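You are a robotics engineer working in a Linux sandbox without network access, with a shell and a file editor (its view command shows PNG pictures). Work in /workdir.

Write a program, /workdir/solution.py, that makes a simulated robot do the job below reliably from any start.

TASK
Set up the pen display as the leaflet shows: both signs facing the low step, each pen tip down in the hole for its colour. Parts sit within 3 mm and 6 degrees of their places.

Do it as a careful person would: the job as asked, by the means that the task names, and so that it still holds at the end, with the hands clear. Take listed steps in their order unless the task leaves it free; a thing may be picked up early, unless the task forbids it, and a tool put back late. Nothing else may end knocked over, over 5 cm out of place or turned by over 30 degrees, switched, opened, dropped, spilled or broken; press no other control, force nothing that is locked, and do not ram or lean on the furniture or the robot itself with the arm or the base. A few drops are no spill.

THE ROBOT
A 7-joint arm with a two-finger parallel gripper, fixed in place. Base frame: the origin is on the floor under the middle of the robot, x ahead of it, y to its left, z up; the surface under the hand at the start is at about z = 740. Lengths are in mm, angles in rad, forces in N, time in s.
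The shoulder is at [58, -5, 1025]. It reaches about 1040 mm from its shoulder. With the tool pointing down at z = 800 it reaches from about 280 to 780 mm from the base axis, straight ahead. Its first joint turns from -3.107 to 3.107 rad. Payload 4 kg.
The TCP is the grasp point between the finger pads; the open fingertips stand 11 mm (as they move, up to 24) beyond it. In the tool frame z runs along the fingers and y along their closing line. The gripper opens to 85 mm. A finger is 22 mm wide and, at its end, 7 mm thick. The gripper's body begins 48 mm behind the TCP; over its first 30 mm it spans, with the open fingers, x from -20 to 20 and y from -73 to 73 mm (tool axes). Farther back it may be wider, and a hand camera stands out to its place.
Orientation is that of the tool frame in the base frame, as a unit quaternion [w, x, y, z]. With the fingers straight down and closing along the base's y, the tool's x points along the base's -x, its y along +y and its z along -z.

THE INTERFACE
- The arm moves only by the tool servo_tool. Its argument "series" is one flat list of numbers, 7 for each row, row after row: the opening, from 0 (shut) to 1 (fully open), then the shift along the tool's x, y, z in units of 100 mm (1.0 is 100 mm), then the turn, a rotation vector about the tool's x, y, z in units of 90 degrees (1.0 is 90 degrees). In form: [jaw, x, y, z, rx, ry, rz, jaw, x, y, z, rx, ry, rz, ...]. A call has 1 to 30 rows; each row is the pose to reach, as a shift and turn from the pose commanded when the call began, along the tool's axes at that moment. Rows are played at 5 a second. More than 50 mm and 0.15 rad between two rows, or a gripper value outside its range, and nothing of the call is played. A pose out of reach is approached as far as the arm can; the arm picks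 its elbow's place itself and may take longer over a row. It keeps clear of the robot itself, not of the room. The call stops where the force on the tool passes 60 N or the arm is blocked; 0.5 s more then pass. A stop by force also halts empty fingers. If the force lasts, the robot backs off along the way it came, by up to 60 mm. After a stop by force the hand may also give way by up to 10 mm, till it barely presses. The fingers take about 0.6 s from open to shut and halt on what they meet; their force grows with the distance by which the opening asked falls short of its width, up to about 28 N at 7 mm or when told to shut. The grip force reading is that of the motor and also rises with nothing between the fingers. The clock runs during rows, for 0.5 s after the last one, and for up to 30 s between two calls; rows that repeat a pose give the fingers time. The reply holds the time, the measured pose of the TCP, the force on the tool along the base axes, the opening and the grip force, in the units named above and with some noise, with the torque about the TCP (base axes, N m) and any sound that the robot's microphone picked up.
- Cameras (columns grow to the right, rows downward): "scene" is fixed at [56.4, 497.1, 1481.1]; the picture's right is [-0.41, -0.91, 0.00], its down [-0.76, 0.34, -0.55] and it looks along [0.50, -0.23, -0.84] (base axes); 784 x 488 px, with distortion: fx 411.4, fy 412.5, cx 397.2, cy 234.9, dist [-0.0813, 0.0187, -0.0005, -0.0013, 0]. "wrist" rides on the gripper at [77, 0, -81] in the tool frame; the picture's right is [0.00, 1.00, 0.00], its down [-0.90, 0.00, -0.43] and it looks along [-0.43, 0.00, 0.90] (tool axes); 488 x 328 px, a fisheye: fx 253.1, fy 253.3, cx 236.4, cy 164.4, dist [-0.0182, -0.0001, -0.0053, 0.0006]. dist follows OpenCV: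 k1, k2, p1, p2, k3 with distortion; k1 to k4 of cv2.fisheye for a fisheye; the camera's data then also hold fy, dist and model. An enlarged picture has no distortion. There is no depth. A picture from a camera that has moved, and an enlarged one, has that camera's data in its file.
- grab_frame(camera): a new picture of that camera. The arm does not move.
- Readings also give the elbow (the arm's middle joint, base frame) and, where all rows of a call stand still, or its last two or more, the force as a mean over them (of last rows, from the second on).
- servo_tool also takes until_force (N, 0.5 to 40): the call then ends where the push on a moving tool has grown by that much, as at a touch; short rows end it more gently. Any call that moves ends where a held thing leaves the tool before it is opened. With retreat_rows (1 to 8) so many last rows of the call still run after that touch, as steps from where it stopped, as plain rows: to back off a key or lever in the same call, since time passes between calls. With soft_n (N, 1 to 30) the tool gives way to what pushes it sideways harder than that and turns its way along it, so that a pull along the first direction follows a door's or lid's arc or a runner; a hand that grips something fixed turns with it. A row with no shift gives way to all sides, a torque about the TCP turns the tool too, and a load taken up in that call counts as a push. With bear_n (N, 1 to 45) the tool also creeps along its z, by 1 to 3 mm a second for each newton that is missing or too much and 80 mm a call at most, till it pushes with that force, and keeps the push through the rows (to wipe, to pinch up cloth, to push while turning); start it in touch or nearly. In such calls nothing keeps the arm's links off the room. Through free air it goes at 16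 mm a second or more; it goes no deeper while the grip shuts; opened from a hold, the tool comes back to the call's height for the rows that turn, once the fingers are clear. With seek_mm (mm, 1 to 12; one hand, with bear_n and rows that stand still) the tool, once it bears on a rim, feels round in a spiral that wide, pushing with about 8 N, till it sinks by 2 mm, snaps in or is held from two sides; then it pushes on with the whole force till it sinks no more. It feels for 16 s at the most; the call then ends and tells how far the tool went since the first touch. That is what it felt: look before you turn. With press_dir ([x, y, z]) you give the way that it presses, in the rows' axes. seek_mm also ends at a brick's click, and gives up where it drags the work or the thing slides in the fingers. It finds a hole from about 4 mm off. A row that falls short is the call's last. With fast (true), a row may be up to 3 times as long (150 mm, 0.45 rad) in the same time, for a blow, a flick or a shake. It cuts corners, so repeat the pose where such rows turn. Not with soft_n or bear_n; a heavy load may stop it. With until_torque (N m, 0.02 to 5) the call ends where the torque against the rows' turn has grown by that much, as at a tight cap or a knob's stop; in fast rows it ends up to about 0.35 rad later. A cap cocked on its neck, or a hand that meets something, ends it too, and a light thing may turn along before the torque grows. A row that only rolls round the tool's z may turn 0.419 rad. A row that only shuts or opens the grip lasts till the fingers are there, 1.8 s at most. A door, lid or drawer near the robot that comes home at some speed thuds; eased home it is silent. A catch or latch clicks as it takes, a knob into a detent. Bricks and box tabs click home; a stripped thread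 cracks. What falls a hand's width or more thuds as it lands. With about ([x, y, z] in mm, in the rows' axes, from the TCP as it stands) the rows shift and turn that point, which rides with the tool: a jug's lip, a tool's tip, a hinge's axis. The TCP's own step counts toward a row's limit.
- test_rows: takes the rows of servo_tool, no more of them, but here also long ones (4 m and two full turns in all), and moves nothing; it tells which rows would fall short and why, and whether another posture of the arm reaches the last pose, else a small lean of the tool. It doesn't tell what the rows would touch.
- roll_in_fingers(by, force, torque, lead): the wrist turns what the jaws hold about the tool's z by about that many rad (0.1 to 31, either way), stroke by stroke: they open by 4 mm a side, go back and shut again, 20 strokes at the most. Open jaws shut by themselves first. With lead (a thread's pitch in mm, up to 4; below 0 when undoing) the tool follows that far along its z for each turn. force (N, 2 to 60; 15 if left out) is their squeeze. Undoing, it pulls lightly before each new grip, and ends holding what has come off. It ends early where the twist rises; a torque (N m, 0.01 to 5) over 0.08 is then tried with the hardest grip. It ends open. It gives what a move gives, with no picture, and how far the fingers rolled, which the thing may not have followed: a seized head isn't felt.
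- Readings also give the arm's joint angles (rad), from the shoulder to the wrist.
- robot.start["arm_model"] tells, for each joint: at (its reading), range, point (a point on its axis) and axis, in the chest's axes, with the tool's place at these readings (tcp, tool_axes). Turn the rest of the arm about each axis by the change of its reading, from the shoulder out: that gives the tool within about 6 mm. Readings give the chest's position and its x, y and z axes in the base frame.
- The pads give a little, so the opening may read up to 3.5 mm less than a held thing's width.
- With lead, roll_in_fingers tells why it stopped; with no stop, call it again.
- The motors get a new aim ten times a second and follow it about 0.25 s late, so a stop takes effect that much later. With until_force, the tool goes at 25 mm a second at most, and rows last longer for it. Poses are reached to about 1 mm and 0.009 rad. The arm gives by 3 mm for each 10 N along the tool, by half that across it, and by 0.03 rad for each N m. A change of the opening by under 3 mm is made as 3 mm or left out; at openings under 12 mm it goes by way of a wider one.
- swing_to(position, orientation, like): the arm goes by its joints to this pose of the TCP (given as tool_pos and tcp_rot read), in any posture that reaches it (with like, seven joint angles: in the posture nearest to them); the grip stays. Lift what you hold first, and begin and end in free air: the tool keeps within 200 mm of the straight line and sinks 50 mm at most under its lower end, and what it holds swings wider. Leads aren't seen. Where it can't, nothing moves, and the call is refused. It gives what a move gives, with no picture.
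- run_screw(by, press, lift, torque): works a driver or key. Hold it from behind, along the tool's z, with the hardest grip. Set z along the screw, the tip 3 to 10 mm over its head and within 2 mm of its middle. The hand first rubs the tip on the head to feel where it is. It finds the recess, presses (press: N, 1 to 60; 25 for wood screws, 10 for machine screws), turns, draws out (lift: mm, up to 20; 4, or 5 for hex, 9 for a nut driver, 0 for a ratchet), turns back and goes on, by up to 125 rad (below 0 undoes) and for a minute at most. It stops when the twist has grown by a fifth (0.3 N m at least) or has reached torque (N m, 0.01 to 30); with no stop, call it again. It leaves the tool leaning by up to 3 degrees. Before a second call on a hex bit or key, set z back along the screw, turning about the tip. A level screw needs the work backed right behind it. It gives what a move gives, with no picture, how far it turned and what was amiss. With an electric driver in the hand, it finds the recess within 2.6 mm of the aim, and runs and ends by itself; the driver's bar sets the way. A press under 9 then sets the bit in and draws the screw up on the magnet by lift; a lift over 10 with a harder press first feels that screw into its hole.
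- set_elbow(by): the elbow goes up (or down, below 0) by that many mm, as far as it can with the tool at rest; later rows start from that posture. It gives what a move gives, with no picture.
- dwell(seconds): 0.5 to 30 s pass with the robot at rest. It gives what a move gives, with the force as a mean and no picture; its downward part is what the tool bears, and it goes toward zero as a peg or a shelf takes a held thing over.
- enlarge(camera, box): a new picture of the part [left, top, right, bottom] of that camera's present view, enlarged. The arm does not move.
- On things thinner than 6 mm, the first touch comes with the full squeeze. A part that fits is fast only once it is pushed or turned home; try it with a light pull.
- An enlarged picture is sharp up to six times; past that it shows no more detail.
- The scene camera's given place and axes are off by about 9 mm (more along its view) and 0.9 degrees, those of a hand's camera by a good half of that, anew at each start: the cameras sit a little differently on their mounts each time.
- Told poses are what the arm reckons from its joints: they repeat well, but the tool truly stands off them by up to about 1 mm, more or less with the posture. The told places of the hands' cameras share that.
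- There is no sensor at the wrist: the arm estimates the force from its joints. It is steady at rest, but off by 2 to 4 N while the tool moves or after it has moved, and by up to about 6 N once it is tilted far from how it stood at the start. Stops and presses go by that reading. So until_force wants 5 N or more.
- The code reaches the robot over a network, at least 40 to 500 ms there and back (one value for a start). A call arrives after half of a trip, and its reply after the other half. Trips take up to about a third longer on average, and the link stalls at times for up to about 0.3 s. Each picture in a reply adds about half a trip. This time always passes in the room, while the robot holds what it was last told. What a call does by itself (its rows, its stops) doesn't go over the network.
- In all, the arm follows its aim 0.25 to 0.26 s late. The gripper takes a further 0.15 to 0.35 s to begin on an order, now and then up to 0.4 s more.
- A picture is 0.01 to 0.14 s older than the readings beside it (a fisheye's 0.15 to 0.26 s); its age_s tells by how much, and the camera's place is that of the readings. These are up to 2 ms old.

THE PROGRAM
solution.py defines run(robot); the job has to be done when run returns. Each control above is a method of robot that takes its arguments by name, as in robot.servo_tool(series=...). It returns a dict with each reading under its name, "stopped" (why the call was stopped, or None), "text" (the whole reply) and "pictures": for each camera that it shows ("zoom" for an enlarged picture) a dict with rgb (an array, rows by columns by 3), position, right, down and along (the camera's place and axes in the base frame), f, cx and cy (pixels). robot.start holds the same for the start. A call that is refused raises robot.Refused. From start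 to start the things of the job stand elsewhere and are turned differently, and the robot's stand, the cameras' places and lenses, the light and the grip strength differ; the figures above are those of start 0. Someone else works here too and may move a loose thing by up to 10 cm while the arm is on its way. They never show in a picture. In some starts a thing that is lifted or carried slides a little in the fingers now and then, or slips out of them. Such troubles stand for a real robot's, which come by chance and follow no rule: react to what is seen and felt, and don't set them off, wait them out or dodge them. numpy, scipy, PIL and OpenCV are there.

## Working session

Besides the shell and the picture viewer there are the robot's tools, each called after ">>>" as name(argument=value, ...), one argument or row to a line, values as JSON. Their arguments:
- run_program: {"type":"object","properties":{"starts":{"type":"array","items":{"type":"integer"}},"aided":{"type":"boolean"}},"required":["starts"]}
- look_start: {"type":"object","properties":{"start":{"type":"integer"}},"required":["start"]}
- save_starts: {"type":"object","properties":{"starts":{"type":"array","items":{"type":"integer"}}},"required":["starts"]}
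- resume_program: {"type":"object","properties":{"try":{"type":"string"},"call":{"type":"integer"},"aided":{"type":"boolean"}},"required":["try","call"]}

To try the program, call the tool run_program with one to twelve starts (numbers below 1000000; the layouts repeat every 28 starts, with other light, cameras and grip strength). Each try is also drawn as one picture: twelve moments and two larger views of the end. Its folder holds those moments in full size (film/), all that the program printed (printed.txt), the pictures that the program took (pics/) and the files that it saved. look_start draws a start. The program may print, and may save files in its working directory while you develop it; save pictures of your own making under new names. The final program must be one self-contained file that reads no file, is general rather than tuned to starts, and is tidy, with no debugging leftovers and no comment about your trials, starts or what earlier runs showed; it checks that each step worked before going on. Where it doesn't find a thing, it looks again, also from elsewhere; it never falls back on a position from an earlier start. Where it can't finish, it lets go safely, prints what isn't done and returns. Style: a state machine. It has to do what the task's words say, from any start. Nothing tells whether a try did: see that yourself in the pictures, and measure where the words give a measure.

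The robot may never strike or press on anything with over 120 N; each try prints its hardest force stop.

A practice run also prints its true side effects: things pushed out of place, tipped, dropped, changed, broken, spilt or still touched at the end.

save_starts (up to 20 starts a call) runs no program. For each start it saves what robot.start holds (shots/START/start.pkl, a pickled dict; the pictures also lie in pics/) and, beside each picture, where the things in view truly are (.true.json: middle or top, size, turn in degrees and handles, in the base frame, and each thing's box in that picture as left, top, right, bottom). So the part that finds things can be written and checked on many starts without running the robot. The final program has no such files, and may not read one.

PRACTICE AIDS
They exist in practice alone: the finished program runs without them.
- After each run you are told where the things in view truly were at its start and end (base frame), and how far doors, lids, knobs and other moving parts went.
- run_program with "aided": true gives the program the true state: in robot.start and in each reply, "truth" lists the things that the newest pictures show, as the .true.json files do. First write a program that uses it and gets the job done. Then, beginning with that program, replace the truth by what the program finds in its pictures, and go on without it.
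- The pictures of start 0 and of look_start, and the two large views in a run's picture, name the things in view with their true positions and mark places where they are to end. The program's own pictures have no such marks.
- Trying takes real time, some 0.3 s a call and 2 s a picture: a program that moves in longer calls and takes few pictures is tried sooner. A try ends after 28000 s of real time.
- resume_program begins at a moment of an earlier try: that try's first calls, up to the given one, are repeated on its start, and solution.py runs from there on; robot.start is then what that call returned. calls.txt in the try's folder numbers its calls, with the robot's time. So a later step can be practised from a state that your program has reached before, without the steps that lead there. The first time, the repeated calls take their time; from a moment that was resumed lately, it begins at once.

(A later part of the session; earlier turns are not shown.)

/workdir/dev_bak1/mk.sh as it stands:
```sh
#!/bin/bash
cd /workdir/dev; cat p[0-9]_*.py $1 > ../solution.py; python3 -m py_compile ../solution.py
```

```bash
cd /workdir/dev && wc -l *.py && cat mk.sh && cat p1_geom.py p2_vision.py
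```

```text
   12 cat.py
    5 dbg.py
   11 downs.py
   13 lay.py
   47 lib0.py
   17 mont.py
   58 off.py
  241 p1_geom.py
  235 p2_vision.py
  184 p3_arm.py
  156 p4_world.py
   64 p5_look.py
   78 p6_move.py
  250 p7_job.py
   26 plan_test.py
   30 rect.py
   20 summ.py
   13 t.py
   47 x_run.py
 1507 total
#!/bin/bash
# mk.sh        -> development build (with log lines);  mk.sh final -> clean build
cd /workdir/dev
if [ "$1" = final ]; then cat p[0-9]_*.py | grep -v '#dbg' > ../solution.py
else cat p[0-9]_*.py dbg.py $1 > ../solution.py; fi
python3 -m py_compile ../solution.py
"""Assembles the pen display: sides, riser, rails, signs and pens, in the leaflet's order.

Every part is found by fitting its edge model to pictures of the hand camera.
Lengths are in mm, angles in rad, poses are 4 x 4 matrices in the robot's base frame.
"""
import cv2
import numpy as np
from scipy.optimize import linear_sum_assignment
from scipy.spatial.transform import Rotation

TABLE_Z = 740.0
UP = np.array([0.0, 0.0, 1.0])


# ---------------------------------------------------------------- poses

def pose(p=(0, 0, 0), turn=(0, 0, 0)):
    T = np.eye(4)
    T[:3, :3] = Rotation.from_rotvec(np.asarray(turn, float)).as_matrix()
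    T[:3, 3] = p
    return T


def shift(x=0.0, y=0.0, z=0.0):
    return pose((x, y, z))


def flat(x, y, z, yaw):
    return pose((x, y, z), (0, 0, yaw))


def inv(T):
    out = np.eye(4)
    out[:3, :3] = T[:3, :3].T
    out[:3, 3] = -T[:3, :3].T @ T[:3, 3]
    return out


def apply(T, points):
    return np.asarray(points, float) @ T[:3, :3].T + T[:3, 3]


def twist(T):
    """A pose as six numbers: its shift and its rotation vector."""
    return np.r_[T[:3, 3], Rotation.from_matrix(T[:3, :3]).as_rotvec()]


def untwist(d):
    return pose(d[:3], d[3:])


def turn_about(point, turn):
    return shift(*point) @ pose(turn=turn) @ shift(*-np.asarray(point, float))


def yaw_of(T):
    return np.arctan2(T[1, 0], T[0, 0])


def wrap(angle):
    return (angle + np.pi) % (2 * np.pi) - np.pi


def unit(v):
    return v / (np.linalg.norm(v, axis=-1, keepdims=True) + 1e-12)


def hand_down(p, yaw, lean=0.0):
    """Fingers down at p with the camera's side toward yaw; lean tips the wrist toward the camera's side."""
    return flat(*p, yaw) @ pose(turn=(0, lean, 0)) @ pose(turn=(np.pi, 0, 0))


# ---------------------------------------------------------------- shapes

class Shape:
    """Edges to look for and boxes that hide what is behind them."""

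    def __init__(self, edges, boxes, spacing=2.5):
        self.boxes = np.array(boxes, float).reshape(-1, 2, 3)
        self.edges, self.spacing = edges, spacing
        self.points, self.tangents = self.sample(edges)
        self.low, self.high = self.boxes[:, 0].min(0), self.boxes[:, 1].max(0)
        self.middle = (self.low + self.high) / 2

    def sample(self, edges):
        points, tangents = [np.zeros((0, 3))], [np.zeros((0, 3))]
        for a, b in np.array(edges, float):
            length = np.linalg.norm(b - a)
            n = max(3 if length > 3.5 else 1, int(length / self.spacing))
            along = 0.5 + (np.arange(n) - (n - 1) / 2) / n * max(0.6, 1 - 2 / length)
            points.append(a + along[:, None] * (b - a))
            tangents.append(np.tile((b - a) / length, (n, 1)))
        return np.vstack(points), np.vstack(tangents)

    def outline(self, eye):
        """The edge points, with their directions, that the shape itself does not hide from the eye."""
        keep = ~ray_hits(eye, self.points, self.boxes, -0.02)
        return self.points[keep], self.tangents[keep]

    def corners(self):
        return np.array([[b[i, 0], b[j, 1], b[k, 2]] for b in self.boxes
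                         for i in (0, 1) for j in (0, 1) for k in (0, 1)])


class Turned(Shape):
    """A round shape with a profile of (height, radius); its edges are rings and the outline of its flanks."""

    def __init__(self, profile, rings, boxes):
        self.profile = np.array(profile, float)
        super().__init__([edge for z, r in self.profile[rings] for edge in circle(0, 0, z, 2 * r)], boxes, spacing=4)

    def outline(self, eye):
        flanks, bearing, distance = [], np.arctan2(eye[1], eye[0]), np.hypot(eye[0], eye[1]) + 1e-6
        for (z0, r0), (z1, r1) in zip(self.profile, self.profile[1:]):
            cosine = (r0 + (r1 - r0) / (z1 - z0) * (eye[2] - z0)) / distance
            if abs(cosine) < 1 and z1 - z0 > 4:
                for angle in bearing + np.arccos(cosine) * np.array([-1, 1]):
                    out = np.array([np.cos(angle), np.sin(angle), 0])
                    flanks.append((r0 * out + z0 * UP, r1 * out + z1 * UP))
        points, tangents = (np.vstack(pair) for pair in zip((self.points, self.tangents), self.sample(flanks)))
        ray = points[:, None] + np.geomspace(0.4, 60, 14)[:, None] * unit(eye - points)[:, None]
        radius = np.interp(ray[..., 2], *self.profile.T, left=0, right=0)
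        keep = (np.hypot(ray[..., 0], ray[..., 1]) > radius - 0.03).all(1)
        return points[keep], tangents[keep]


def ray_hits(eye, points, boxes, margin):
    """Which rays from eye to the points pass through one of the boxes, grown by margin."""
    rays = points - eye
    rays = np.where(np.abs(rays) < 1e-9, 1e-9, rays)[:, None]
    a, b = (boxes[:, 0] - margin - eye) / rays, (boxes[:, 1] + margin - eye) / rays
    enter, leave = np.minimum(a, b).max(2), np.maximum(a, b).min(2)
    return ((enter < leave) & (enter < 1) & (leave > 0)).any(1)


def loop(points):
    return list(zip(points, points[1:] + points[:1]))


def rectangle(x, y, z, dx, dy):
    return loop([(x + i * dx / 2, y + j * dy / 2, z) for i, j in ((-1, -1), (1, -1), (1, 1), (-1, 1))])


def circle(x, y, z, diameter):
    """Short tangents all round a circle."""
    r, edges = diameter / 2, []
    for a in np.arange(16) * np.pi / 8:
        c, s = np.cos(a), np.sin(a)
        edges.append(((x + r * c + s, y + r * s - c, z), (x + r * c - s, y + r * s + c, z)))
    return edges


def block(dx, dy, z0, z1, x=0.0, y=0.0):
    return [(x - dx / 2, y - dy / 2, z0), (x + dx / 2, y + dy / 2, z1)]


def block_edges(dx, dy, z0, z1, x=0.0, y=0.0):
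    top, bottom = rectangle(x, y, z1, dx, dy), rectangle(x, y, z0, dx, dy)
    return top + bottom + [(a[0], b[0]) for a, b in zip(top, bottom)]


def plate_edges(profile, place, thickness):
    """Edges of a plate cut to a profile; place(u, v, w) gives the point at depth w."""
    faces = [[place(u, v, w) for u, v in profile] for w in (-thickness / 2, thickness / 2)]
    return loop(faces[0]) + loop(faces[1]) + list(zip(*faces))


def side_shape():
    profile = [(-40, -14), (40, -14), (40, 0), (68, 0), (68, 190), (61.4, 190), (59.4, 188), (59.4, 178),
               (54.6, 178), (54.6, 188), (52.6, 190), (46, 190), (46, 80), (32, 80), (32, 92), (16, 92), (16, 80),
               (2, 80), (2, 48), (-14, 48), (-14, 60), (-30, 60), (-30, 48), (-43, 48), (-43, 26), (-49.6, 26),
               (-51.6, 24), (-51.6, 14), (-56.4, 14), (-56.4, 24), (-58.4, 26), (-66, 26), (-66, 0), (-40, 0)]
    spans = [(-40, 40, -14, 1), (-66, 68, 0, 14), (-66, -56.4, 0, 25), (-51.6, 68, 0, 25), (-43, 68, 0, 48),
             (-30, -14, 0, 60), (2, 68, 0, 80), (16, 32, 0, 92), (46, 68, 0, 178), (46, 54.6, 0, 189),
             (59.4, 68, 0, 189)]
    return Shape(plate_edges(profile, lambda u, v, w: (w, u, v), 6),
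                 [[(-3, a, z0), (3, b, z1)] for a, b, z0, z1 in spans])


def sign_shape(height, notch):
    half = [(69.6, 0), (71.4, 1.8), (71.4, notch), (78.6, notch), (78.6, 1.8), (80.4, 0), (95, 0),
            (95, height - 4), (91, height)]
    profile = half + [(-u, v) for u, v in half[::-1]]
    return Shape(plate_edges(profile, lambda u, v, w: (u, w, v), 4),
                 [block(190, 4, notch, height - 4), block(182, 4, notch, height), block(142.8, 4, 0, height),
                  block(16.4, 4, 0, height - 4, x=86.8), block(16.4, 4, 0, height - 4, x=-86.8)])


def joined(pieces):
    """One shape made of several, each given with its shift. Pens only hide things in it."""
    edges = [(np.add(a, at), np.add(b, at)) for shape, at in pieces if shape is not PEN for a, b in shape.edges]
    return Shape(edges, np.vstack([shape.boxes + at for shape, at in pieces]), spacing=4)


def holes(y, z, diameter):
    return [edge for x in (-40, 0, 40) for edge in circle(x, y, z, diameter)]


BASE = Shape(rectangle(0, 0, 0, 240, 160) + rectangle(-75, 0, 0, 6.5, 80.6) + rectangle(75, 0, 0, 6.5, 80.6)
             + rectangle(0, 24, 0, 120.8, 36.8) + holes(-22, 0, 10), [block(240, 160, -24, 0)])
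SIDE = side_shape()
RISER = Shape(block_edges(120, 36, 0, 38) + holes(0, 38, 10), [block(120, 36, 0, 38)])
RAIL = Shape(block_edges(180, 36, 0, 8) + holes(0, 8, 13.5) + rectangle(-75, 0, 8, 7, 17) + rectangle(75, 0, 8, 7, 17),
             [block(180, 36, 0, 8)])
HEADER = sign_shape(50, 12)
PRICE = sign_shape(32, 10)
PEN = Turned([(0, 0.7), (20, 5.5), (134, 5.5), (137, 4), (137.1, 2.8), (144, 2.8), (145, 2)], [0, 1, 2, 5],
             [block(7.7, 7.7, 14, 136), block(1, 1, 0, 145)])
PARTS_BOARD = Shape(block_edges(230, 280, -18, 0),
                    [block(230, 280, -18, 0), block(8, 104, 0, 8, -62, -80), block(8, 104, 0, 8, 62, -80)], spacing=4)
PEN_BOARD = Shape(block_edges(230, 280, -18, 0) + block_edges(160, 28, 0, 40, y=-100) + block_edges(160, 28, 0, 40, y=-40),
                  [block(230, 280, -18, 0), block(160, 28, 0, 40, y=-100), block(160, 28, 0, 40, y=-40)], spacing=4)


def finger_reach(width):
    """How far the fingertips stand beyond the TCP."""
    return 24.5 - 13 * (width / 85) ** 2


def hand_boxes(width):
    """Boxes round the hand in the tool frame, at this opening."""
    w, tip = width / 2, finger_reach(width)
    fingers = [(11, w, w + 9, tip - 8, tip), (11, w, w + 14, tip - 38, tip - 8),
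               (19, max(w - 8, 1), min(w + 30, 73), tip - 55, tip - 38), (19, 1, min(w + 46, 73), -48, tip - 55)]
    boxes = [[(-x, min(s * a, s * b), z0), (x, max(s * a, s * b), z1)] for x, a, b, z0, z1 in fingers for s in (-1, 1)]
    return np.array(boxes + [block(42, 146, -85, -46), block(76, 76, -300, -85), block(20, 36, -128, -85, x=-48)], float)


def hand_points(width):
    """Points all over the hand and its cameras, in the tool frame."""
    cameras = [block(62, 30, -125, -80, x=69), block(34, 92, -175, -140, x=55)]
    return np.vstack([box_points(box) for box in list(hand_boxes(width)) + cameras])


def box_points(box, spacing=7.0):
    """Points on the faces of a box."""
    low, high = np.asarray(box, float)
    ticks = [np.linspace(a, b, 2 + int((b - a) / spacing)) for a, b in zip(low, high)]
    points = np.stack(np.meshgrid(*ticks), -1).reshape(-1, 3)
    return points[((points == low) | (points == high)).any(1)]


# ---------------------------------------------------------------- vision

class View:
    """One picture with its lens. The camera stands at carrier @ mount."""

    def __init__(self, picture, carrier, mount, width=None):
        self.lens = picture
        self.rgb = np.asarray(picture["rgb"], np.float32)
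        self.carrier, self.mount, self.width = carrier, mount, width
        self.soft = cv2.GaussianBlur(self.rgb, (0, 0), 0.8)
        self.valid = np.ones(self.rgb.shape[:2], np.uint8)
        if picture.get("model") == "fisheye":
            self.valid = (cv2.blur(self.rgb.max(2), (3, 3)) > 8).astype(np.uint8)
        self.valid = cv2.erode(self.valid, np.ones((7, 7), np.uint8), borderValue=0)
        self.corner = 0.5 if "model" in picture else 0.0
        self.fields = {}

    @property
    def camera(self):
        return self.carrier @ self.mount

    def project(self, points):
        """Pixels of points given in the camera's frame."""
        lens, x, y, z = self.lens, points[..., 0], points[..., 1], points[..., 2]
        k = lens.get("dist", (0, 0, 0, 0))
        if lens.get("model") == "fisheye":
            r = np.hypot(x, y) + 1e-9
            t = np.minimum(np.arctan2(r, z), 1.4)
            t2 = t * t
            gain = t * (1 + t2 * (k[0] + t2 * (k[1] + t2 * (k[2] + t2 * k[3])))) / r
            x, y = x * gain, y * gain
        else:
            z = np.maximum(z, 1.0)
            x, y = x / z, y / z
            r2 = np.minimum(x * x + y * y, 3.0)
            gain = 1 + r2 * (k[0] + r2 * k[1])
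            x, y = (x * gain + 2 * k[2] * x * y + k[3] * (r2 + 2 * x * x),
                    y * gain + 2 * k[3] * x * y + k[2] * (r2 + 2 * y * y))
        return np.stack([lens["cx"] + lens["f"] * x, lens["cy"] + lens.get("fy", lens["f"]) * y], -1) - self.corner

    def pixels(self, points):
        return self.project(apply(inv(self.camera), points))

    def inside(self, pixels):
        h, w = self.valid.shape
        return self.valid[np.clip(pixels[..., 1], 0, h - 1).astype(int), np.clip(pixels[..., 0], 0, w - 1).astype(int)] > 0

    def field(self, blur):
        if blur not in self.fields:
            self.fields[blur] = cv2.GaussianBlur(edge_field(self.soft) * self.valid[..., None], (0, 0), blur)
        return self.fields[blur]

    def unhidden(self, points, others):
        """Which points are in the picture, with neither the hand nor one of the other solids in front."""
        free = self.inside(self.pixels(points))
        eye = self.camera[:3, 3]
        if self.width is not None:
            others = list(others) + [(hand_boxes(self.width)[:-2], self.carrier, 1.0)]
        for boxes, T, margin in others:
            back = inv(T)
            free[free] = ~ray_hits(apply(back, eye), apply(back, points[free]), boxes, margin)
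        return free

    def top_down(self, z, centre, half, step):
        """The picture laid onto a level plane, and the points of that plane."""
        ticks = np.arange(-half, half + step / 2, step)
        x, y = np.meshgrid(centre[0] + ticks, centre[1] + ticks)
        points = np.stack([x, y, np.full_like(x, z)], -1)
        return lookup(self.soft, self.pixels(points)), points


def lookup(image, pixels):
    """Interpolated values of an image at an array of pixels."""
    flat_pixels = pixels.reshape(-1, 2).astype(np.float32)
    count = len(flat_pixels)
    padded = np.zeros((-(-max(count, 1) // 1024) * 1024, 2), np.float32)
    padded[:count] = flat_pixels
    values = cv2.remap(image, padded.reshape(-1, 1024, 2), None, cv2.INTER_LINEAR, borderMode=cv2.BORDER_REPLICATE)
    return values.reshape(len(padded), -1)[:count].reshape(pixels.shape[:-1] + image.shape[2:])


def edge_field(image, floor=3.5):
    """Edge direction as a doubled angle; its length nears 1 on any clear edge."""
    gx = cv2.Sobel(image, cv2.CV_32F, 1, 0, scale=0.125)
    gy = cv2.Sobel(image, cv2.CV_32F, 0, 1, scale=0.125)
    xx, yy, xy = (gx * gx).sum(2), (gy * gy).sum(2), (gx * gy).sum(2)
    energy = xx + yy + 1e-6
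    size = np.sqrt(energy)
    crest = size / (cv2.dilate(size, np.ones((5, 5), np.uint8)) + 1e-6)
    return np.stack([xx - yy, 2 * xy], -1) * (crest ** 2 / (energy + floor ** 2))[..., None]


def visible_edges(shape, T, view, others):
    """The shape's edge points, with their directions, that the view should show."""
    eye = apply(inv(T), view.camera[:3, 3])
    points, tangents = shape.outline(eye)
    keep = np.linalg.norm(np.cross(unit(points - eye), tangents), axis=1) > 0.2
    keep[keep] = view.unhidden(apply(T, points[keep]), others)
    return points[keep], tangents[keep]


def normals_in(view, to_camera, points, tangents):
    at = view.project(apply(to_camera, points))
    along = unit(view.project(apply(to_camera, points + 0.2 * tangents)) - at)
    return at, np.stack([-along[:, 1], along[:, 0]], -1)


def find_edges(view, at, normals, reach):
    """For each point, the distance along its normal to the likeliest edge within reach, and a weight for it."""
    steps = np.arange(-reach - 1.5, reach + 1.51, 0.5)
    along = np.stack([normals[:, 1], -normals[:, 0]], -1)
    line = at[:, None] + steps[None, :, None] * normals[:, None]
    profile = sum(lookup(view.soft, line + k * along[:, None]) for k in (-1.2, 0, 1.2)) / 3
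    slope = np.linalg.norm(profile[:, 2:] - profile[:, :-2], axis=2)
    before, here, after = slope[:, :-2], slope[:, 1:-1], slope[:, 2:]
    places = steps[2:-2]
    merit = np.where((here >= before) & (here > after) & (here > 2.0), np.sqrt(here), 0) * np.exp(-(places / reach) ** 2)
    rows, best = np.arange(len(at)), merit.argmax(1)
    before, here, after = before[rows, best], here[rows, best], after[rows, best]
    offset = places[best] + 0.25 * (before - after) / np.minimum(before - 2 * here + after, -1e-6)
    found = merit[rows, best] > 0
    return np.where(found, offset, 0), np.where(found, here ** 2 / (here ** 2 + 25), 0)


def edge_terms(shape, T, view, others, reach):
    """Edge distances in one view, their weights, and how they change with a twist of the shape."""
    points, tangents = visible_edges(shape, T, view, others)
    to_camera = inv(view.camera) @ T
    at, normals = normals_in(view, to_camera, points, tangents)
    offsets, weights = find_edges(view, at, normals, reach)
    gradient = np.stack([((view.project(apply(to_camera, points + 0.01 * axis)) - at) * normals).sum(1) / 0.01
                         for axis in np.eye(3)], -1)
    return offsets, weights, np.hstack([gradient, np.cross(points, gradient)]), points


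class Fit:
    """A fitted pose, the share of the expected edge points that were found, and their number."""

    def __init__(self, T, share, count):
        self.T, self.share, self.count = T, share, count

    def good(self, share=0.5, count=30):
        return self.share >= share and self.count >= count


def doubt(shifts, turns, frame=np.eye(4)):
    """Maps unit errors to twists of a shape that may shift and turn by so much along and about the frame's axes."""
    axes, spread = frame[:3, :3], np.zeros((6, 6))
    spread[:3, :3], spread[3:, 3:] = axes * shifts, axes * turns
    spread[:3, 3:] = np.cross(frame[:3, 3], spread[3:, 3:].T).T
    return spread


def refine(shape, T, views, others, spread, reaches=(4, 3, 2, 1.5, 1.5), prior=None):
    """Pulls the pose onto the edges. spread is the doubt about the prior pose."""
    prior = T if prior is None else prior
    stiffness = 4.0 * np.linalg.inv(spread @ spread.T)
    offsets = weights = np.zeros(0)
    for reach in reaches:
        terms = [edge_terms(shape, T, view, others, reach) for view in views]
        offsets, weights, slopes = (np.concatenate([t[k] for t in terms]) for k in range(3))
        step, drift = np.zeros(6), twist(inv(prior) @ T)
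        for scale in (reach, reach / 2, reach / 3, reach / 3):
            w = weights / (1 + ((offsets - slopes @ step) / scale) ** 2) ** 2
            step = np.linalg.solve((slopes.T * w) @ slopes + stiffness, (slopes.T * w) @ offsets - stiffness @ drift)
        offsets = offsets - slopes @ step
        T = T @ untwist(step)
    found = (np.abs(offsets) < 0.9) & (weights > 0.2)
    return Fit(T, found.mean() if len(found) else 0.0, int(found.sum()))


def edge_scores(shape, T, twists, view, others, blur):
    """How well the picture's edges agree with the shape at each of these twists from T."""
    points, tangents = visible_edges(shape, T, view, others)
    if len(points) < 8:
        return np.zeros(len(twists))
    stride = 1 + len(points) // 220
    points, tangents = points[::stride], tangents[::stride]
    to_camera = inv(view.camera) @ T
    turns = (to_camera[:3, :3] @ Rotation.from_rotvec(twists[:, 3:]).as_matrix()).transpose(0, 2, 1)
    moved = points @ turns + apply(to_camera, twists[:, :3])[:, None]
    at = view.project(moved)
    along = unit(view.project(moved + 0.2 * tangents @ turns) - at)
    field = lookup(view.field(blur), at)
    tx, ty = along[..., 0], along[..., 1]
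    return (field[..., 0] * (ty * ty - tx * tx) - field[..., 1] * 2 * tx * ty).mean(1)


def hunt(shape, T, views, others, spread, tries=1500):
    """The best fit among poses scattered round T by spread."""
    rng = np.random.default_rng(0)
    cloud = rng.normal(size=(tries, 6)) @ spread.T * rng.uniform(0.2, 1.3, (tries, 1))
    for blur, scatter in ((3.0, 0.25), (1.8, 0.1), (1.0, 0.0)):
        score = sum(edge_scores(shape, T, cloud, view, others, blur) for view in views)
        leaders = cloud[np.argsort(-score)[:25]]
        cloud = np.vstack([leaders, np.repeat(leaders, 20, 0) + rng.normal(size=(500, 6)) @ spread.T * scatter])
    starts = [np.zeros(6), leaders[0], leaders[8]]
    fits = [refine(shape, T @ untwist(d), views, others, spread, prior=T) for d in starts]
    return max(fits, key=lambda fit: fit.share * np.sqrt(fit.count))


def sweep(shape, T, view, others, half, yaws, keep=4):
    """Likely poses of a shape that lies like T, anywhere within half of T and turned by one of the yaws."""
    step = float(np.clip(np.linalg.norm(view.camera[:3, 3] - T[:3, 3]) / view.lens["f"], 1.0 + half / 300, 3.0))
    points, tangents = apply(T, shape.points) - T[:3, 3], shape.tangents @ T[:3, :3].T
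    levels, counts = np.unique(np.round(points[np.abs(tangents[:, 2]) < 0.1, 2] + 0.01), return_counts=True)
    level = levels[np.argmax(counts + 0.01 * levels)]
    chosen = (np.abs(points[:, 2] - level) < 0.6) & (np.abs(tangents[:, 2]) < 0.1)
    points, angles = points[chosen, :2], np.arctan2(tangents[chosen, 1], tangents[chosen, 0]) + np.pi / 2
    radius = int(np.linalg.norm(points, axis=1).max() / step) + 2
    image, plane = view.top_down(T[2, 3] + level, T[:2, 3], half + radius * step, step)
    seen = view.unhidden(plane.reshape(-1, 3), others).reshape(plane.shape[:2])
    field = cv2.GaussianBlur(edge_field(image) * seen[..., None], (0, 0), 1.2).astype(np.float32)
    best, best_yaw = None, None
    for yaw in yaws:
        c, s = np.cos(yaw), np.sin(yaw)
        cells = np.round(points @ np.array([[c, s], [-s, c]]) / step).astype(int) + radius
        stencil = np.zeros((2 * radius + 1, 2 * radius + 1, 2), np.float32)
        np.add.at(stencil, (cells[:, 1], cells[:, 0]),
                  np.stack([np.cos(2 * (angles + yaw)), np.sin(2 * (angles + yaw))], -1))
        score = cv2.matchTemplate(field, stencil, cv2.TM_CCORR)
        if best is None:
            best, best_yaw = score, np.full(score.shape, yaw)
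        best_yaw[score > best] = yaw
        best = np.maximum(best, score)
    poses = []
    for _ in range(keep):
        row, column = np.unravel_index(best.argmax(), best.shape)
        found = flat(0, 0, 0, best_yaw[row, column]) @ T
        found[:3, 3] = [*plane[row + radius, column + radius, :2], T[2, 3]]
        poses.append(found)
        cv2.circle(best, (int(column), int(row)), int(12 / step), -1e9, -1)
    return poses
```

```bash
cd /workdir/dev && cat p3_arm.py p4_world.py p5_look.py
```

```text
# ---------------------------------------------------------------- arm and cameras

class Trouble(Exception):
    """A step did not work out."""


def reading_pose(reply):
    w, x, y, z = reply["tcp_rot"]
    return pose(reply["tool_pos"], Rotation.from_quat([x, y, z, w]).as_rotvec())


def camera_pose(picture):
    axes = np.array([picture["right"], picture["down"], picture["along"]], float).T
    return pose(picture["position"], Rotation.from_matrix(axes).as_rotvec())


class Arm:
    """Moves the tool to poses in the base frame. T is where it stands, aim where it would if nothing pushed it."""

    known = True

    def __init__(self, robot):
        self.robot = robot
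        self.jaw = 1.0
        self.note(robot.start)
        self.aim = self.T
        model = robot.start["arm_model"]
        shoulder, elbow, wrist = (np.array(model["point"][k], float) for k in (1, 3, 5))
        self.shoulder = np.array([*model["point"][0][:2], shoulder[2]]) + robot.start["chest position"]
        self.wrist = np.array([0, 0, -np.linalg.norm(wrist - model["tcp"])])
        self.span = np.linalg.norm(elbow - shoulder) + np.linalg.norm(wrist - elbow) - 10

    def note(self, reply):
        self.reply = reply
        self.T = reading_pose(reply)
        self.width = float(reply["grip_width"])
        self.force = np.array(reply["force"], float)
        self.joints = np.array(reply["joint angles"], float)

    def series(self, poses):
        back, rows = inv(self.aim), []
        for T in poses:
            d = twist(back @ T)
            rows += [self.jaw, *d[:3] / 100, *d[3:] / (np.pi / 2)]
        return [float(v) for v in rows]

    def play(self, poses, touching=False, **options):
        """Runs through the poses. Tells whether the last one was reached without a stop."""
        for k in range(0, len(poses), 20):
            part = poses[k:k + 20]
            self.note(self.robot.servo_tool(series=self.series(part), **options))
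            stopped = bool(self.reply["stopped"])
            unfinished = k + 20 < len(poses)
            self.aim = part[-1] if (touching or unfinished) and not stopped else self.T
            if stopped:
                return False
        return True

    def line(self, goal, step=25.0, start=None):
        start = self.aim if start is None else start
        turn = Rotation.from_matrix(goal[:3, :3] @ start[:3, :3].T).as_rotvec()
        way = goal[:3, 3] - start[:3, 3]
        n = int(max(1, np.ceil(np.linalg.norm(way) / step), np.ceil(np.linalg.norm(turn) / 0.135)))
        return [shift(*way * k / n) @ turn_about(start[:3, 3], turn * k / n) @ start for k in range(1, n + 1)]

    def move(self, goal, step=25.0, **options):
        return self.play(self.line(goal, step) + [goal], **options)

    def open_to(self, width, goal=None):
        self.jaw = float(np.clip(width / 85, 0, 1))
        self.play([self.aim if goal is None else goal] * 3, touching=True)

    def roll_at(self, goal):
        """The wrist's roll at the goal, with the camera facing away from the robot as zero."""
        return wrap(yaw_of(goal) - np.arctan2(goal[1, 3], goal[0, 3]))

    def stretch(self, T):
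        """By how much the tool at T would be beyond easy reach; below zero if it is within."""
        return np.linalg.norm(apply(T, self.wrist) - self.shoulder) - self.span

    def headroom(self, T):
        """How far the tool can rise from T."""
        way = apply(T, self.wrist) - self.shoulder
        return np.sqrt(max(self.span ** 2 - way[0] ** 2 - way[1] ** 2, 0)) - way[2]

    def reachable(self, T, pivot=None):
        """T, tipped toward the robot about the pivot or the TCP by as much as it takes to reach it."""
        pivot = T[:3, 3] if pivot is None else pivot
        axis = unit(np.cross(pivot - self.shoulder, UP))
        tipped = (turn_about(pivot, axis * lean) @ T for lean in np.arange(0, 1.0, 0.02))
        return next((E for E in tipped if self.stretch(E) <= 0), T)

    def crossing(self, start, goal):
        """Poses on a way between two poses that keeps off the robot's stand and the wrist within its range."""
        sweep_angle = wrap(np.arctan2(goal[1, 3], goal[0, 3]) - np.arctan2(start[1, 3], start[0, 3]))
        roll = self.joints[6] + wrap(self.roll_at(start) - self.joints[6])
        slack = np.clip(self.joints[6] - roll, -0.3, 0.3)
        spin = wrap(self.roll_at(goal) + slack) - slack - roll + sweep_angle
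        if abs(spin) > 5.5 and abs(roll + wrap(spin) - sweep_angle) < np.pi + 0.15:
            spin = wrap(spin)
        tilt = twist(inv(flat(0, 0, 0, spin) @ start) @ goal)[3:]
        way = goal[:3, 3] - start[:3, 3]
        n = int(max(2, np.ceil(np.linalg.norm(way) / 29), np.ceil((abs(spin) + np.linalg.norm(tilt)) / 0.13)))
        least = min(300, *(np.linalg.norm(E[:2, 3] - self.shoulder[:2]) for E in (start, goal)))
        poses = []
        for s in np.arange(n + 1) / n:
            T = flat(0, 0, 0, spin * s) @ start @ pose(turn=tilt * s)
            T[:3, 3] = start[:3, 3] + way * s
            out = T[:2, 3] - self.shoulder[:2]
            T[:2, 3] = self.shoulder[:2] + unit(out) * max(np.linalg.norm(out), least)
            poses.append(T)
        return poses

    def through(self, poses, step=30.0):
        """The poses with so many between them that no row is too long."""
        rows, last = [], self.aim
        for T in poses:
            rows += self.line(T, step, last)
            last = T
        return rows


class Eyes:
    """Takes pictures and keeps the hand camera's true place on the hand."""

    def __init__(self, robot, arm):
        self.robot, self.arm = robot, arm
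        first = robot.start["pictures"]["wrist"]
        self.told_mount = inv(arm.T) @ camera_pose(first)
        self.mount = self.told_mount
        self.lens = self.hand_view(first)

    def hand_view(self, picture):
        return View(picture, camera_pose(picture) @ inv(self.told_mount), self.mount, self.arm.width)

    def wide(self):
        return self.hand_view(self.robot.grab_frame(camera="wrist")["pictures"]["wrist"])

    def scene(self):
        picture = self.robot.grab_frame(camera="scene")["pictures"]["scene"]
        return View(picture, np.eye(4), camera_pose(picture))

    def close(self, shape, T, others, margin=10):
        """An enlarged picture of the hand camera that holds what it can see of the shape."""
        self.lens.carrier, self.lens.mount, self.lens.width = self.arm.T, self.mount, self.arm.width
        points, _ = visible_edges(shape, T, self.lens, others)
        if not len(points):
            return self.wide()
        pixels = self.lens.pixels(apply(T, points))
        size = np.array(self.lens.valid.shape[::-1], float)
        low, high = np.clip(pixels.min(0) - margin, 0, size), np.clip(pixels.max(0) + margin, 0, size)
        half = np.clip((high - low) / 2, 45, 160)
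        middle = np.clip((low + high) / 2, half, size - half)
        box = [float(v) for v in (*(middle - half), *(middle + half))]
        return self.hand_view(self.robot.enlarge(camera="wrist", box=box)["pictures"]["zoom"])


def calibrate(views, poses, mount):
    """The hand camera's mount and the base's pose that agree best with all views of the base.

    poses holds the base as fitted to each view alone."""
    readings = []
    for view, T in zip(views, poses):
        offsets, weights, _, points = edge_terms(BASE, T, view, [], 1.5)
        at, normals = normals_in(view, inv(view.camera) @ T, *visible_edges(BASE, T, view, []))
        readings.append((view, points, at + offsets[:, None] * normals, normals, weights))
    start = flat(*np.mean([T[:2, 3] for T in poses], 0), TABLE_Z + 24, yaw_of(poses[0]))
    weights = np.concatenate([r[4] for r in readings])
    spread = np.array([5, 5, 5, 0.012, 0.012, 0.012, 20, 20, 0.15, 1e-4, 1e-4, 0.1])

    def misses(x):
        base, eye = start @ untwist(x[6:]), mount @ untwist(x[:6])
        return np.concatenate([((view.project(apply(inv(view.carrier @ eye) @ base, points)) - seen) * normals).sum(1)
                               for view, points, seen, normals, _ in readings])

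    x = np.zeros(12)
    for scale in (100, 10, 3, 1.5, 1, 1, 1):
        miss = misses(x)
        slopes = np.stack([(misses(x + 1e-5 * axis) - miss) / 1e-5 for axis in np.eye(12)], -1)
        w = 0.1 * weights / (1 + (miss / scale) ** 2)
        x -= np.linalg.solve((slopes.T * w) @ slopes + np.diag(spread ** -2.0), (slopes.T * w) @ miss + x / spread ** 2)
    return mount @ untwist(x[:6]), start @ untwist(x[6:]), float(np.percentile(np.abs(misses(x)[weights > 0.2]), 85))


# ---------------------------------------------------------------- the things on the table

class Thing:
    """Something with a shape. Its pose is local, in the frame of the holder that it rests on, if it has one."""

    def __init__(self, name, shape, holder=None, local=None):
        self.name, self.shape, self.holder, self.local = name, shape, holder, local

    @property
    def known(self):
        return self.local is not None and (self.holder is None or self.holder.known)

    @property
    def T(self):
        return self.local if self.holder is None else self.holder.T @ self.local

    def set(self, T):
        self.local = T if self.holder is None else inv(self.holder.T) @ T

    def rest_on(self, holder, T):
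        self.holder = holder
        self.set(T)


class Holder(Thing):
    """The base or a board: it lies level on the table, with its top at this height."""

    def __init__(self, name, shape, height):
        super().__init__(name, shape)
        self.height = height

    def set(self, T):
        self.local = flat(T[0, 3], T[1, 3], np.clip(T[2, 3], self.height - 1.5, self.height + 1.5), yaw_of(T))


class Part(Thing):
    """A piece of the display. seat is its place on the base, slot the one that it is known to have on its holder."""

    def __init__(self, name, kind, holder, slot, seat, hue=None):
        super().__init__(name, kind.shape, holder, None if slot is None else shift(*slot))
        self.kind, self.slot, self.seat, self.hue = kind, slot, shift(*seat), hue
        self.done = False
        self.tries = 0


class Kind:
    """How a sort of part is handled.

    grasps are tool poses in the part's frame, best first; width is the part's size between the fingers, opening
    the gap for taking it and parting the gap for letting go; clear is how far it must rise to be free of its
    board, sink how far it goes down from the first touch to its seat, and drop how far over its seat the hand
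    aims to leave it; play is the doubt about it in its slot; spins are the turns about its upright axis that
    leave it looking the same."""

    def __init__(self, shape, grasps, width, opening, parting, clear, sink, play, drop=-1.5, spins=(0.0,)):
        self.shape, self.grasps, self.width, self.opening, self.parting = shape, grasps, width, opening, parting
        self.clear, self.sink, self.play, self.drop, self.spins = clear, sink, play, drop, spins
        self.rank_cost = 0.0 if len(spins) > 1 else 6.0 / len(grasps)
        self.points = np.vstack([box_points(box) for box in shape.boxes])


def both_ends(x, z, lean=0.0):
    """A grasp across a long part with the camera toward either end."""
    return [flat(0, 0, 0, yaw) @ hand_down((x, 0, z), 0, lean) for yaw in (0, np.pi)]


def sign_grasps(z):
    choices = [(x, lean) for x in (10, 35, 60) for lean in (0, 0.2, -0.2, 0.4, -0.4, 0.6, -0.6)]
    return [grasp for x, lean in sorted(choices, key=lambda c: c[0] / 100 + abs(c[1])) for grasp in both_ends(x, z, lean)]


HALF_TURNS, QUARTER_TURNS = np.arange(2) * np.pi, np.arange(4) * np.pi / 2
SIDES = Kind(SIDE, [hand_down((0, -22, z), -np.pi / 2, lean) for lean in (0, 0.12, 0.24, 0.36, 0.48) for z in (50, 64)],
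             width=6, opening=22, parting=20, clear=22, sink=14, play=doubt([1.5, 1.5, 0.7], [0.004, 0.012, 0.01]))
RISERS = Kind(RISER, both_ends(-8, 42), width=36, opening=52, parting=44, clear=12, sink=6,
              play=doubt([2, 2, 1], [0.01, 0.01, 0.02]), spins=HALF_TURNS)
RAILS = Kind(RAIL, both_ends(-6, 19), width=36, opening=46, parting=44, clear=12, sink=12,
             play=doubt([2, 2, 0.7], [0.005, 0.005, 0.02]), spins=HALF_TURNS)
PRICES = Kind(PRICE, sign_grasps(45.5), width=4, opening=20, parting=8, clear=16, sink=22, drop=5.5,
              play=doubt([1.5, 1.5, 0.7], [0.03, 0.003, 0.008]))
HEADERS = Kind(HEADER, sign_grasps(50), width=4, opening=20, parting=18, clear=16, sink=26, play=PRICES.play)
PENS = Kind(PEN, [hand_down((0, 0, 134), yaw) for yaw in QUARTER_TURNS], width=11, opening=28, parting=19, clear=48,
            sink=63, drop=2.0, play=doubt([1.5, 1.5, 1], [0.015, 0.015, 0.001]), spins=QUARTER_TURNS)

PEN_SOCKETS = [(x, y, 0) for y in (-100, -40) for x in (-60, 0, 60)]
RISER_HUE = 182

# The leaflet's pens, back row first, with their hue in degrees and their seats.
PEN_SEATS = [("green", 135, (-40, 24, 25.5)), ("blue", 215, (0, 24, 25.5)), ("purple", 270, (40, 24, 25.5)),
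             ("red", 355, (-40, -22, -6.5)), ("gold", 42, (0, -22, -6.5)), ("pink", 328, (40, -22, -6.5))]


class World:
    """What is known of the table's things. The parts are listed in the leaflet's order."""

    def __init__(self, hand):
        self.hand = hand
        self.base = Holder("base", BASE, TABLE_Z + 24)
        self.parts_board = Holder("parts board", PARTS_BOARD, TABLE_Z + 18)
        self.pen_board = Holder("pen board", PEN_BOARD, TABLE_Z + 18)
        self.holders = [self.base, self.parts_board, self.pen_board]
        self.riser = Part("riser", RISERS, None, None, (0, 24, -6), RISER_HUE)
        self.signs = [Part("price sign", PRICES, self.pen_board, (0, 40, -8), (0, -54, 4)),
                      Part("header sign", HEADERS, self.pen_board, (0, 105, -8), (0, 57, 164))]
        self.pens = [Part(f"{colour} pen", PENS, self.pen_board, socket, seat, hue)
                     for (colour, hue, seat), socket in zip(PEN_SEATS, PEN_SOCKETS)]
        self.parts = [Part("left side", SIDES, self.parts_board, (0, 55, 0), (-75, 0, 0)),
                      Part("right side", SIDES, self.parts_board, (-75, 55, 0), (75, 0, 0)),
                      self.riser,
                      Part("low rail", RAILS, self.parts_board, (0, -109, 8), (0, -22, 48)),
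                      Part("high rail", RAILS, self.parts_board, (0, -52, 8), (0, 24, 80)),
                      *self.signs, *self.pens]

    def load_of(self, holder):
        """The parts that sit in known slots of the holder."""
        return [part for part in self.parts if part.holder is holder and part.slot is not None]

    def dressed(self, holder):
        """The holder with its load as one shape, and what else may hide it."""
        load = self.load_of(holder)
        shape = joined([(holder.shape, (0, 0, 0))] + [(part.shape, part.slot) for part in load])
        return shape, self.solids(holder, *load)

    def standing(self, *left_out):
        return [t for t in self.holders + self.parts if t.known and t not in left_out and t.holder is not self.hand]

    def solids(self, *left_out):
        """What may hide edges in a picture."""
        things = [t for t in self.holders + self.parts if t.known and t not in left_out]
        return [(t.shape.boxes, t.T, -0.3 if t in self.holders else 2.2 if t.shape is PEN else 0.6) for t in things]

    def gap(self, points, *left_out):
        """The least distance of the points from the table and the things on it, up to 30; below zero inside of one."""
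        least = min(30.0, points[:, 2].min() - TABLE_Z)
        for thing in self.standing(*left_out):
            local = apply(inv(thing.T), points)
            local = local[((local > thing.shape.low - 30) & (local < thing.shape.high + 30)).all(1)]
            if len(local):
                boxes = thing.shape.boxes
                outside = np.maximum(boxes[:, 0] - local[:, None], local[:, None] - boxes[:, 1]).max(2)
                least = min(least, outside.min() - 1.6 * (thing.shape is PEN))
        return least

    def lift_needed(self, points, margin=25.0):
        """How far the points must rise to pass over everything."""
        lift = TABLE_Z + 75 - points[:, 2].min()
        for thing in self.standing():
            level = flat(*thing.T[:3, 3], yaw_of(thing.T))
            local = apply(inv(level), points)
            corners = apply(inv(level) @ thing.T, thing.shape.corners()).reshape(-1, 8, 3)
            for low, high in zip(corners.min(1), corners.max(1)):
                over = ((local[:, :2] > low[:2] - margin) & (local[:, :2] < high[:2] + margin)).all(1)
                if over.any():
                    lift = max(lift, high[2] + 18 - local[over, 2].min())
        return lift

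# ---------------------------------------------------------------- finding things

ROUGH = doubt([5, 5, 8], [0.015, 0.015, 0.05])
ON_TABLE = doubt([2, 2, 0.6], [0.002, 0.002, 0.012])
ASKEW = doubt([4, 4, 4], [0.1, 0.1, 0.06])


def best_fit(fits):
    return max(fits, key=lambda fit: fit.share ** 2 * np.sqrt(fit.count), default=Fit(np.eye(4), 0.0, 0))


def search_level(outline, shape, centre, half, views, others, spread):
    """Fits of a shape that stands level within half of centre. Its outline, the same both ways round, leads."""
    return [refine(shape, T @ flat(0, 0, 0, flip), [view], others, spread)
            for view in views for T in sweep(outline, shift(*centre), view, others, half, np.arange(0, np.pi, 0.05), 6)
            for flip in HALF_TURNS[:1 if shape is RISER or shape is RAIL else 2]]


def hue_saturation_value(rgb):
    hsv = cv2.cvtColor(np.asarray(rgb, np.float32).reshape(-1, 1, 3) / 255, cv2.COLOR_RGB2HSV)
    return np.moveaxis(hsv.reshape(np.shape(rgb)), -1, 0)


def hue_gap(a, b):
    return np.abs((a - b + 180) % 360 - 180)


def colours_at(points, views, others):
    """The colours that the views show at those of the points that they can see."""
    return np.vstack([lookup(view.rgb, view.pixels(points[view.unhidden(points, others)])) for view in views])


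def hue_share(colours, hue, spread=22.0):
    """How much of these colours has this hue, from 0 to 1."""
    if not len(colours):
        return 0.0
    hues, saturation, value = hue_saturation_value(colours)
    return float(np.mean(np.exp(-(hue_gap(hues, hue) / spread) ** 2) * np.clip(saturation / 0.25, 0, 1) * (value > 0.1)))


def hue_spots(view, hue, z):
    """Where the larger patches of this hue lie, if they are at height z."""
    image, plane = view.top_down(z, view.camera[:2, 3], 600, 4.0)
    hues, saturation, value = hue_saturation_value(image)
    mask = (hue_gap(hues, hue) < 14) & (saturation > 0.25) & (value > 0.2) & view.inside(view.pixels(plane))
    count, labels, stats, _ = cv2.connectedComponentsWithStats(mask.astype(np.uint8))
    largest = sorted(range(1, count), key=lambda k: -stats[k, cv2.CC_STAT_AREA])[:3]
    return [plane[labels == k].mean(0) for k in largest if stats[k, cv2.CC_STAT_AREA] > 40]


def pen_axis(T):
    return apply(T, [(0, 0, z) for z in np.arange(122.0, 145.0, 0.5)])


def print_on(sign, T, view, others):
    """How much the brightness varies over the face of the sign that the view shows."""
    side = np.sign(apply(inv(T), view.camera[:3, 3])[1])
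    x, z = np.meshgrid(np.arange(-65.0, 65.0, 0.7), np.arange(12.0, sign.high[2] - 5, 0.7))
    points = apply(T, np.stack([x, np.full_like(x, 2 * side), z], -1))
    seen = view.unhidden(points.reshape(-1, 3), others).reshape(x.shape)
    grey = lookup(view.soft, view.pixels(points)).mean(2)
    steps = np.abs(grey[:, 3:] - grey[:, :-3])[seen[:, 3:] & seen[:, :-3]]
    return float(steps.mean() / (grey.mean() + 20)) if len(steps) > 300 else np.nan
```

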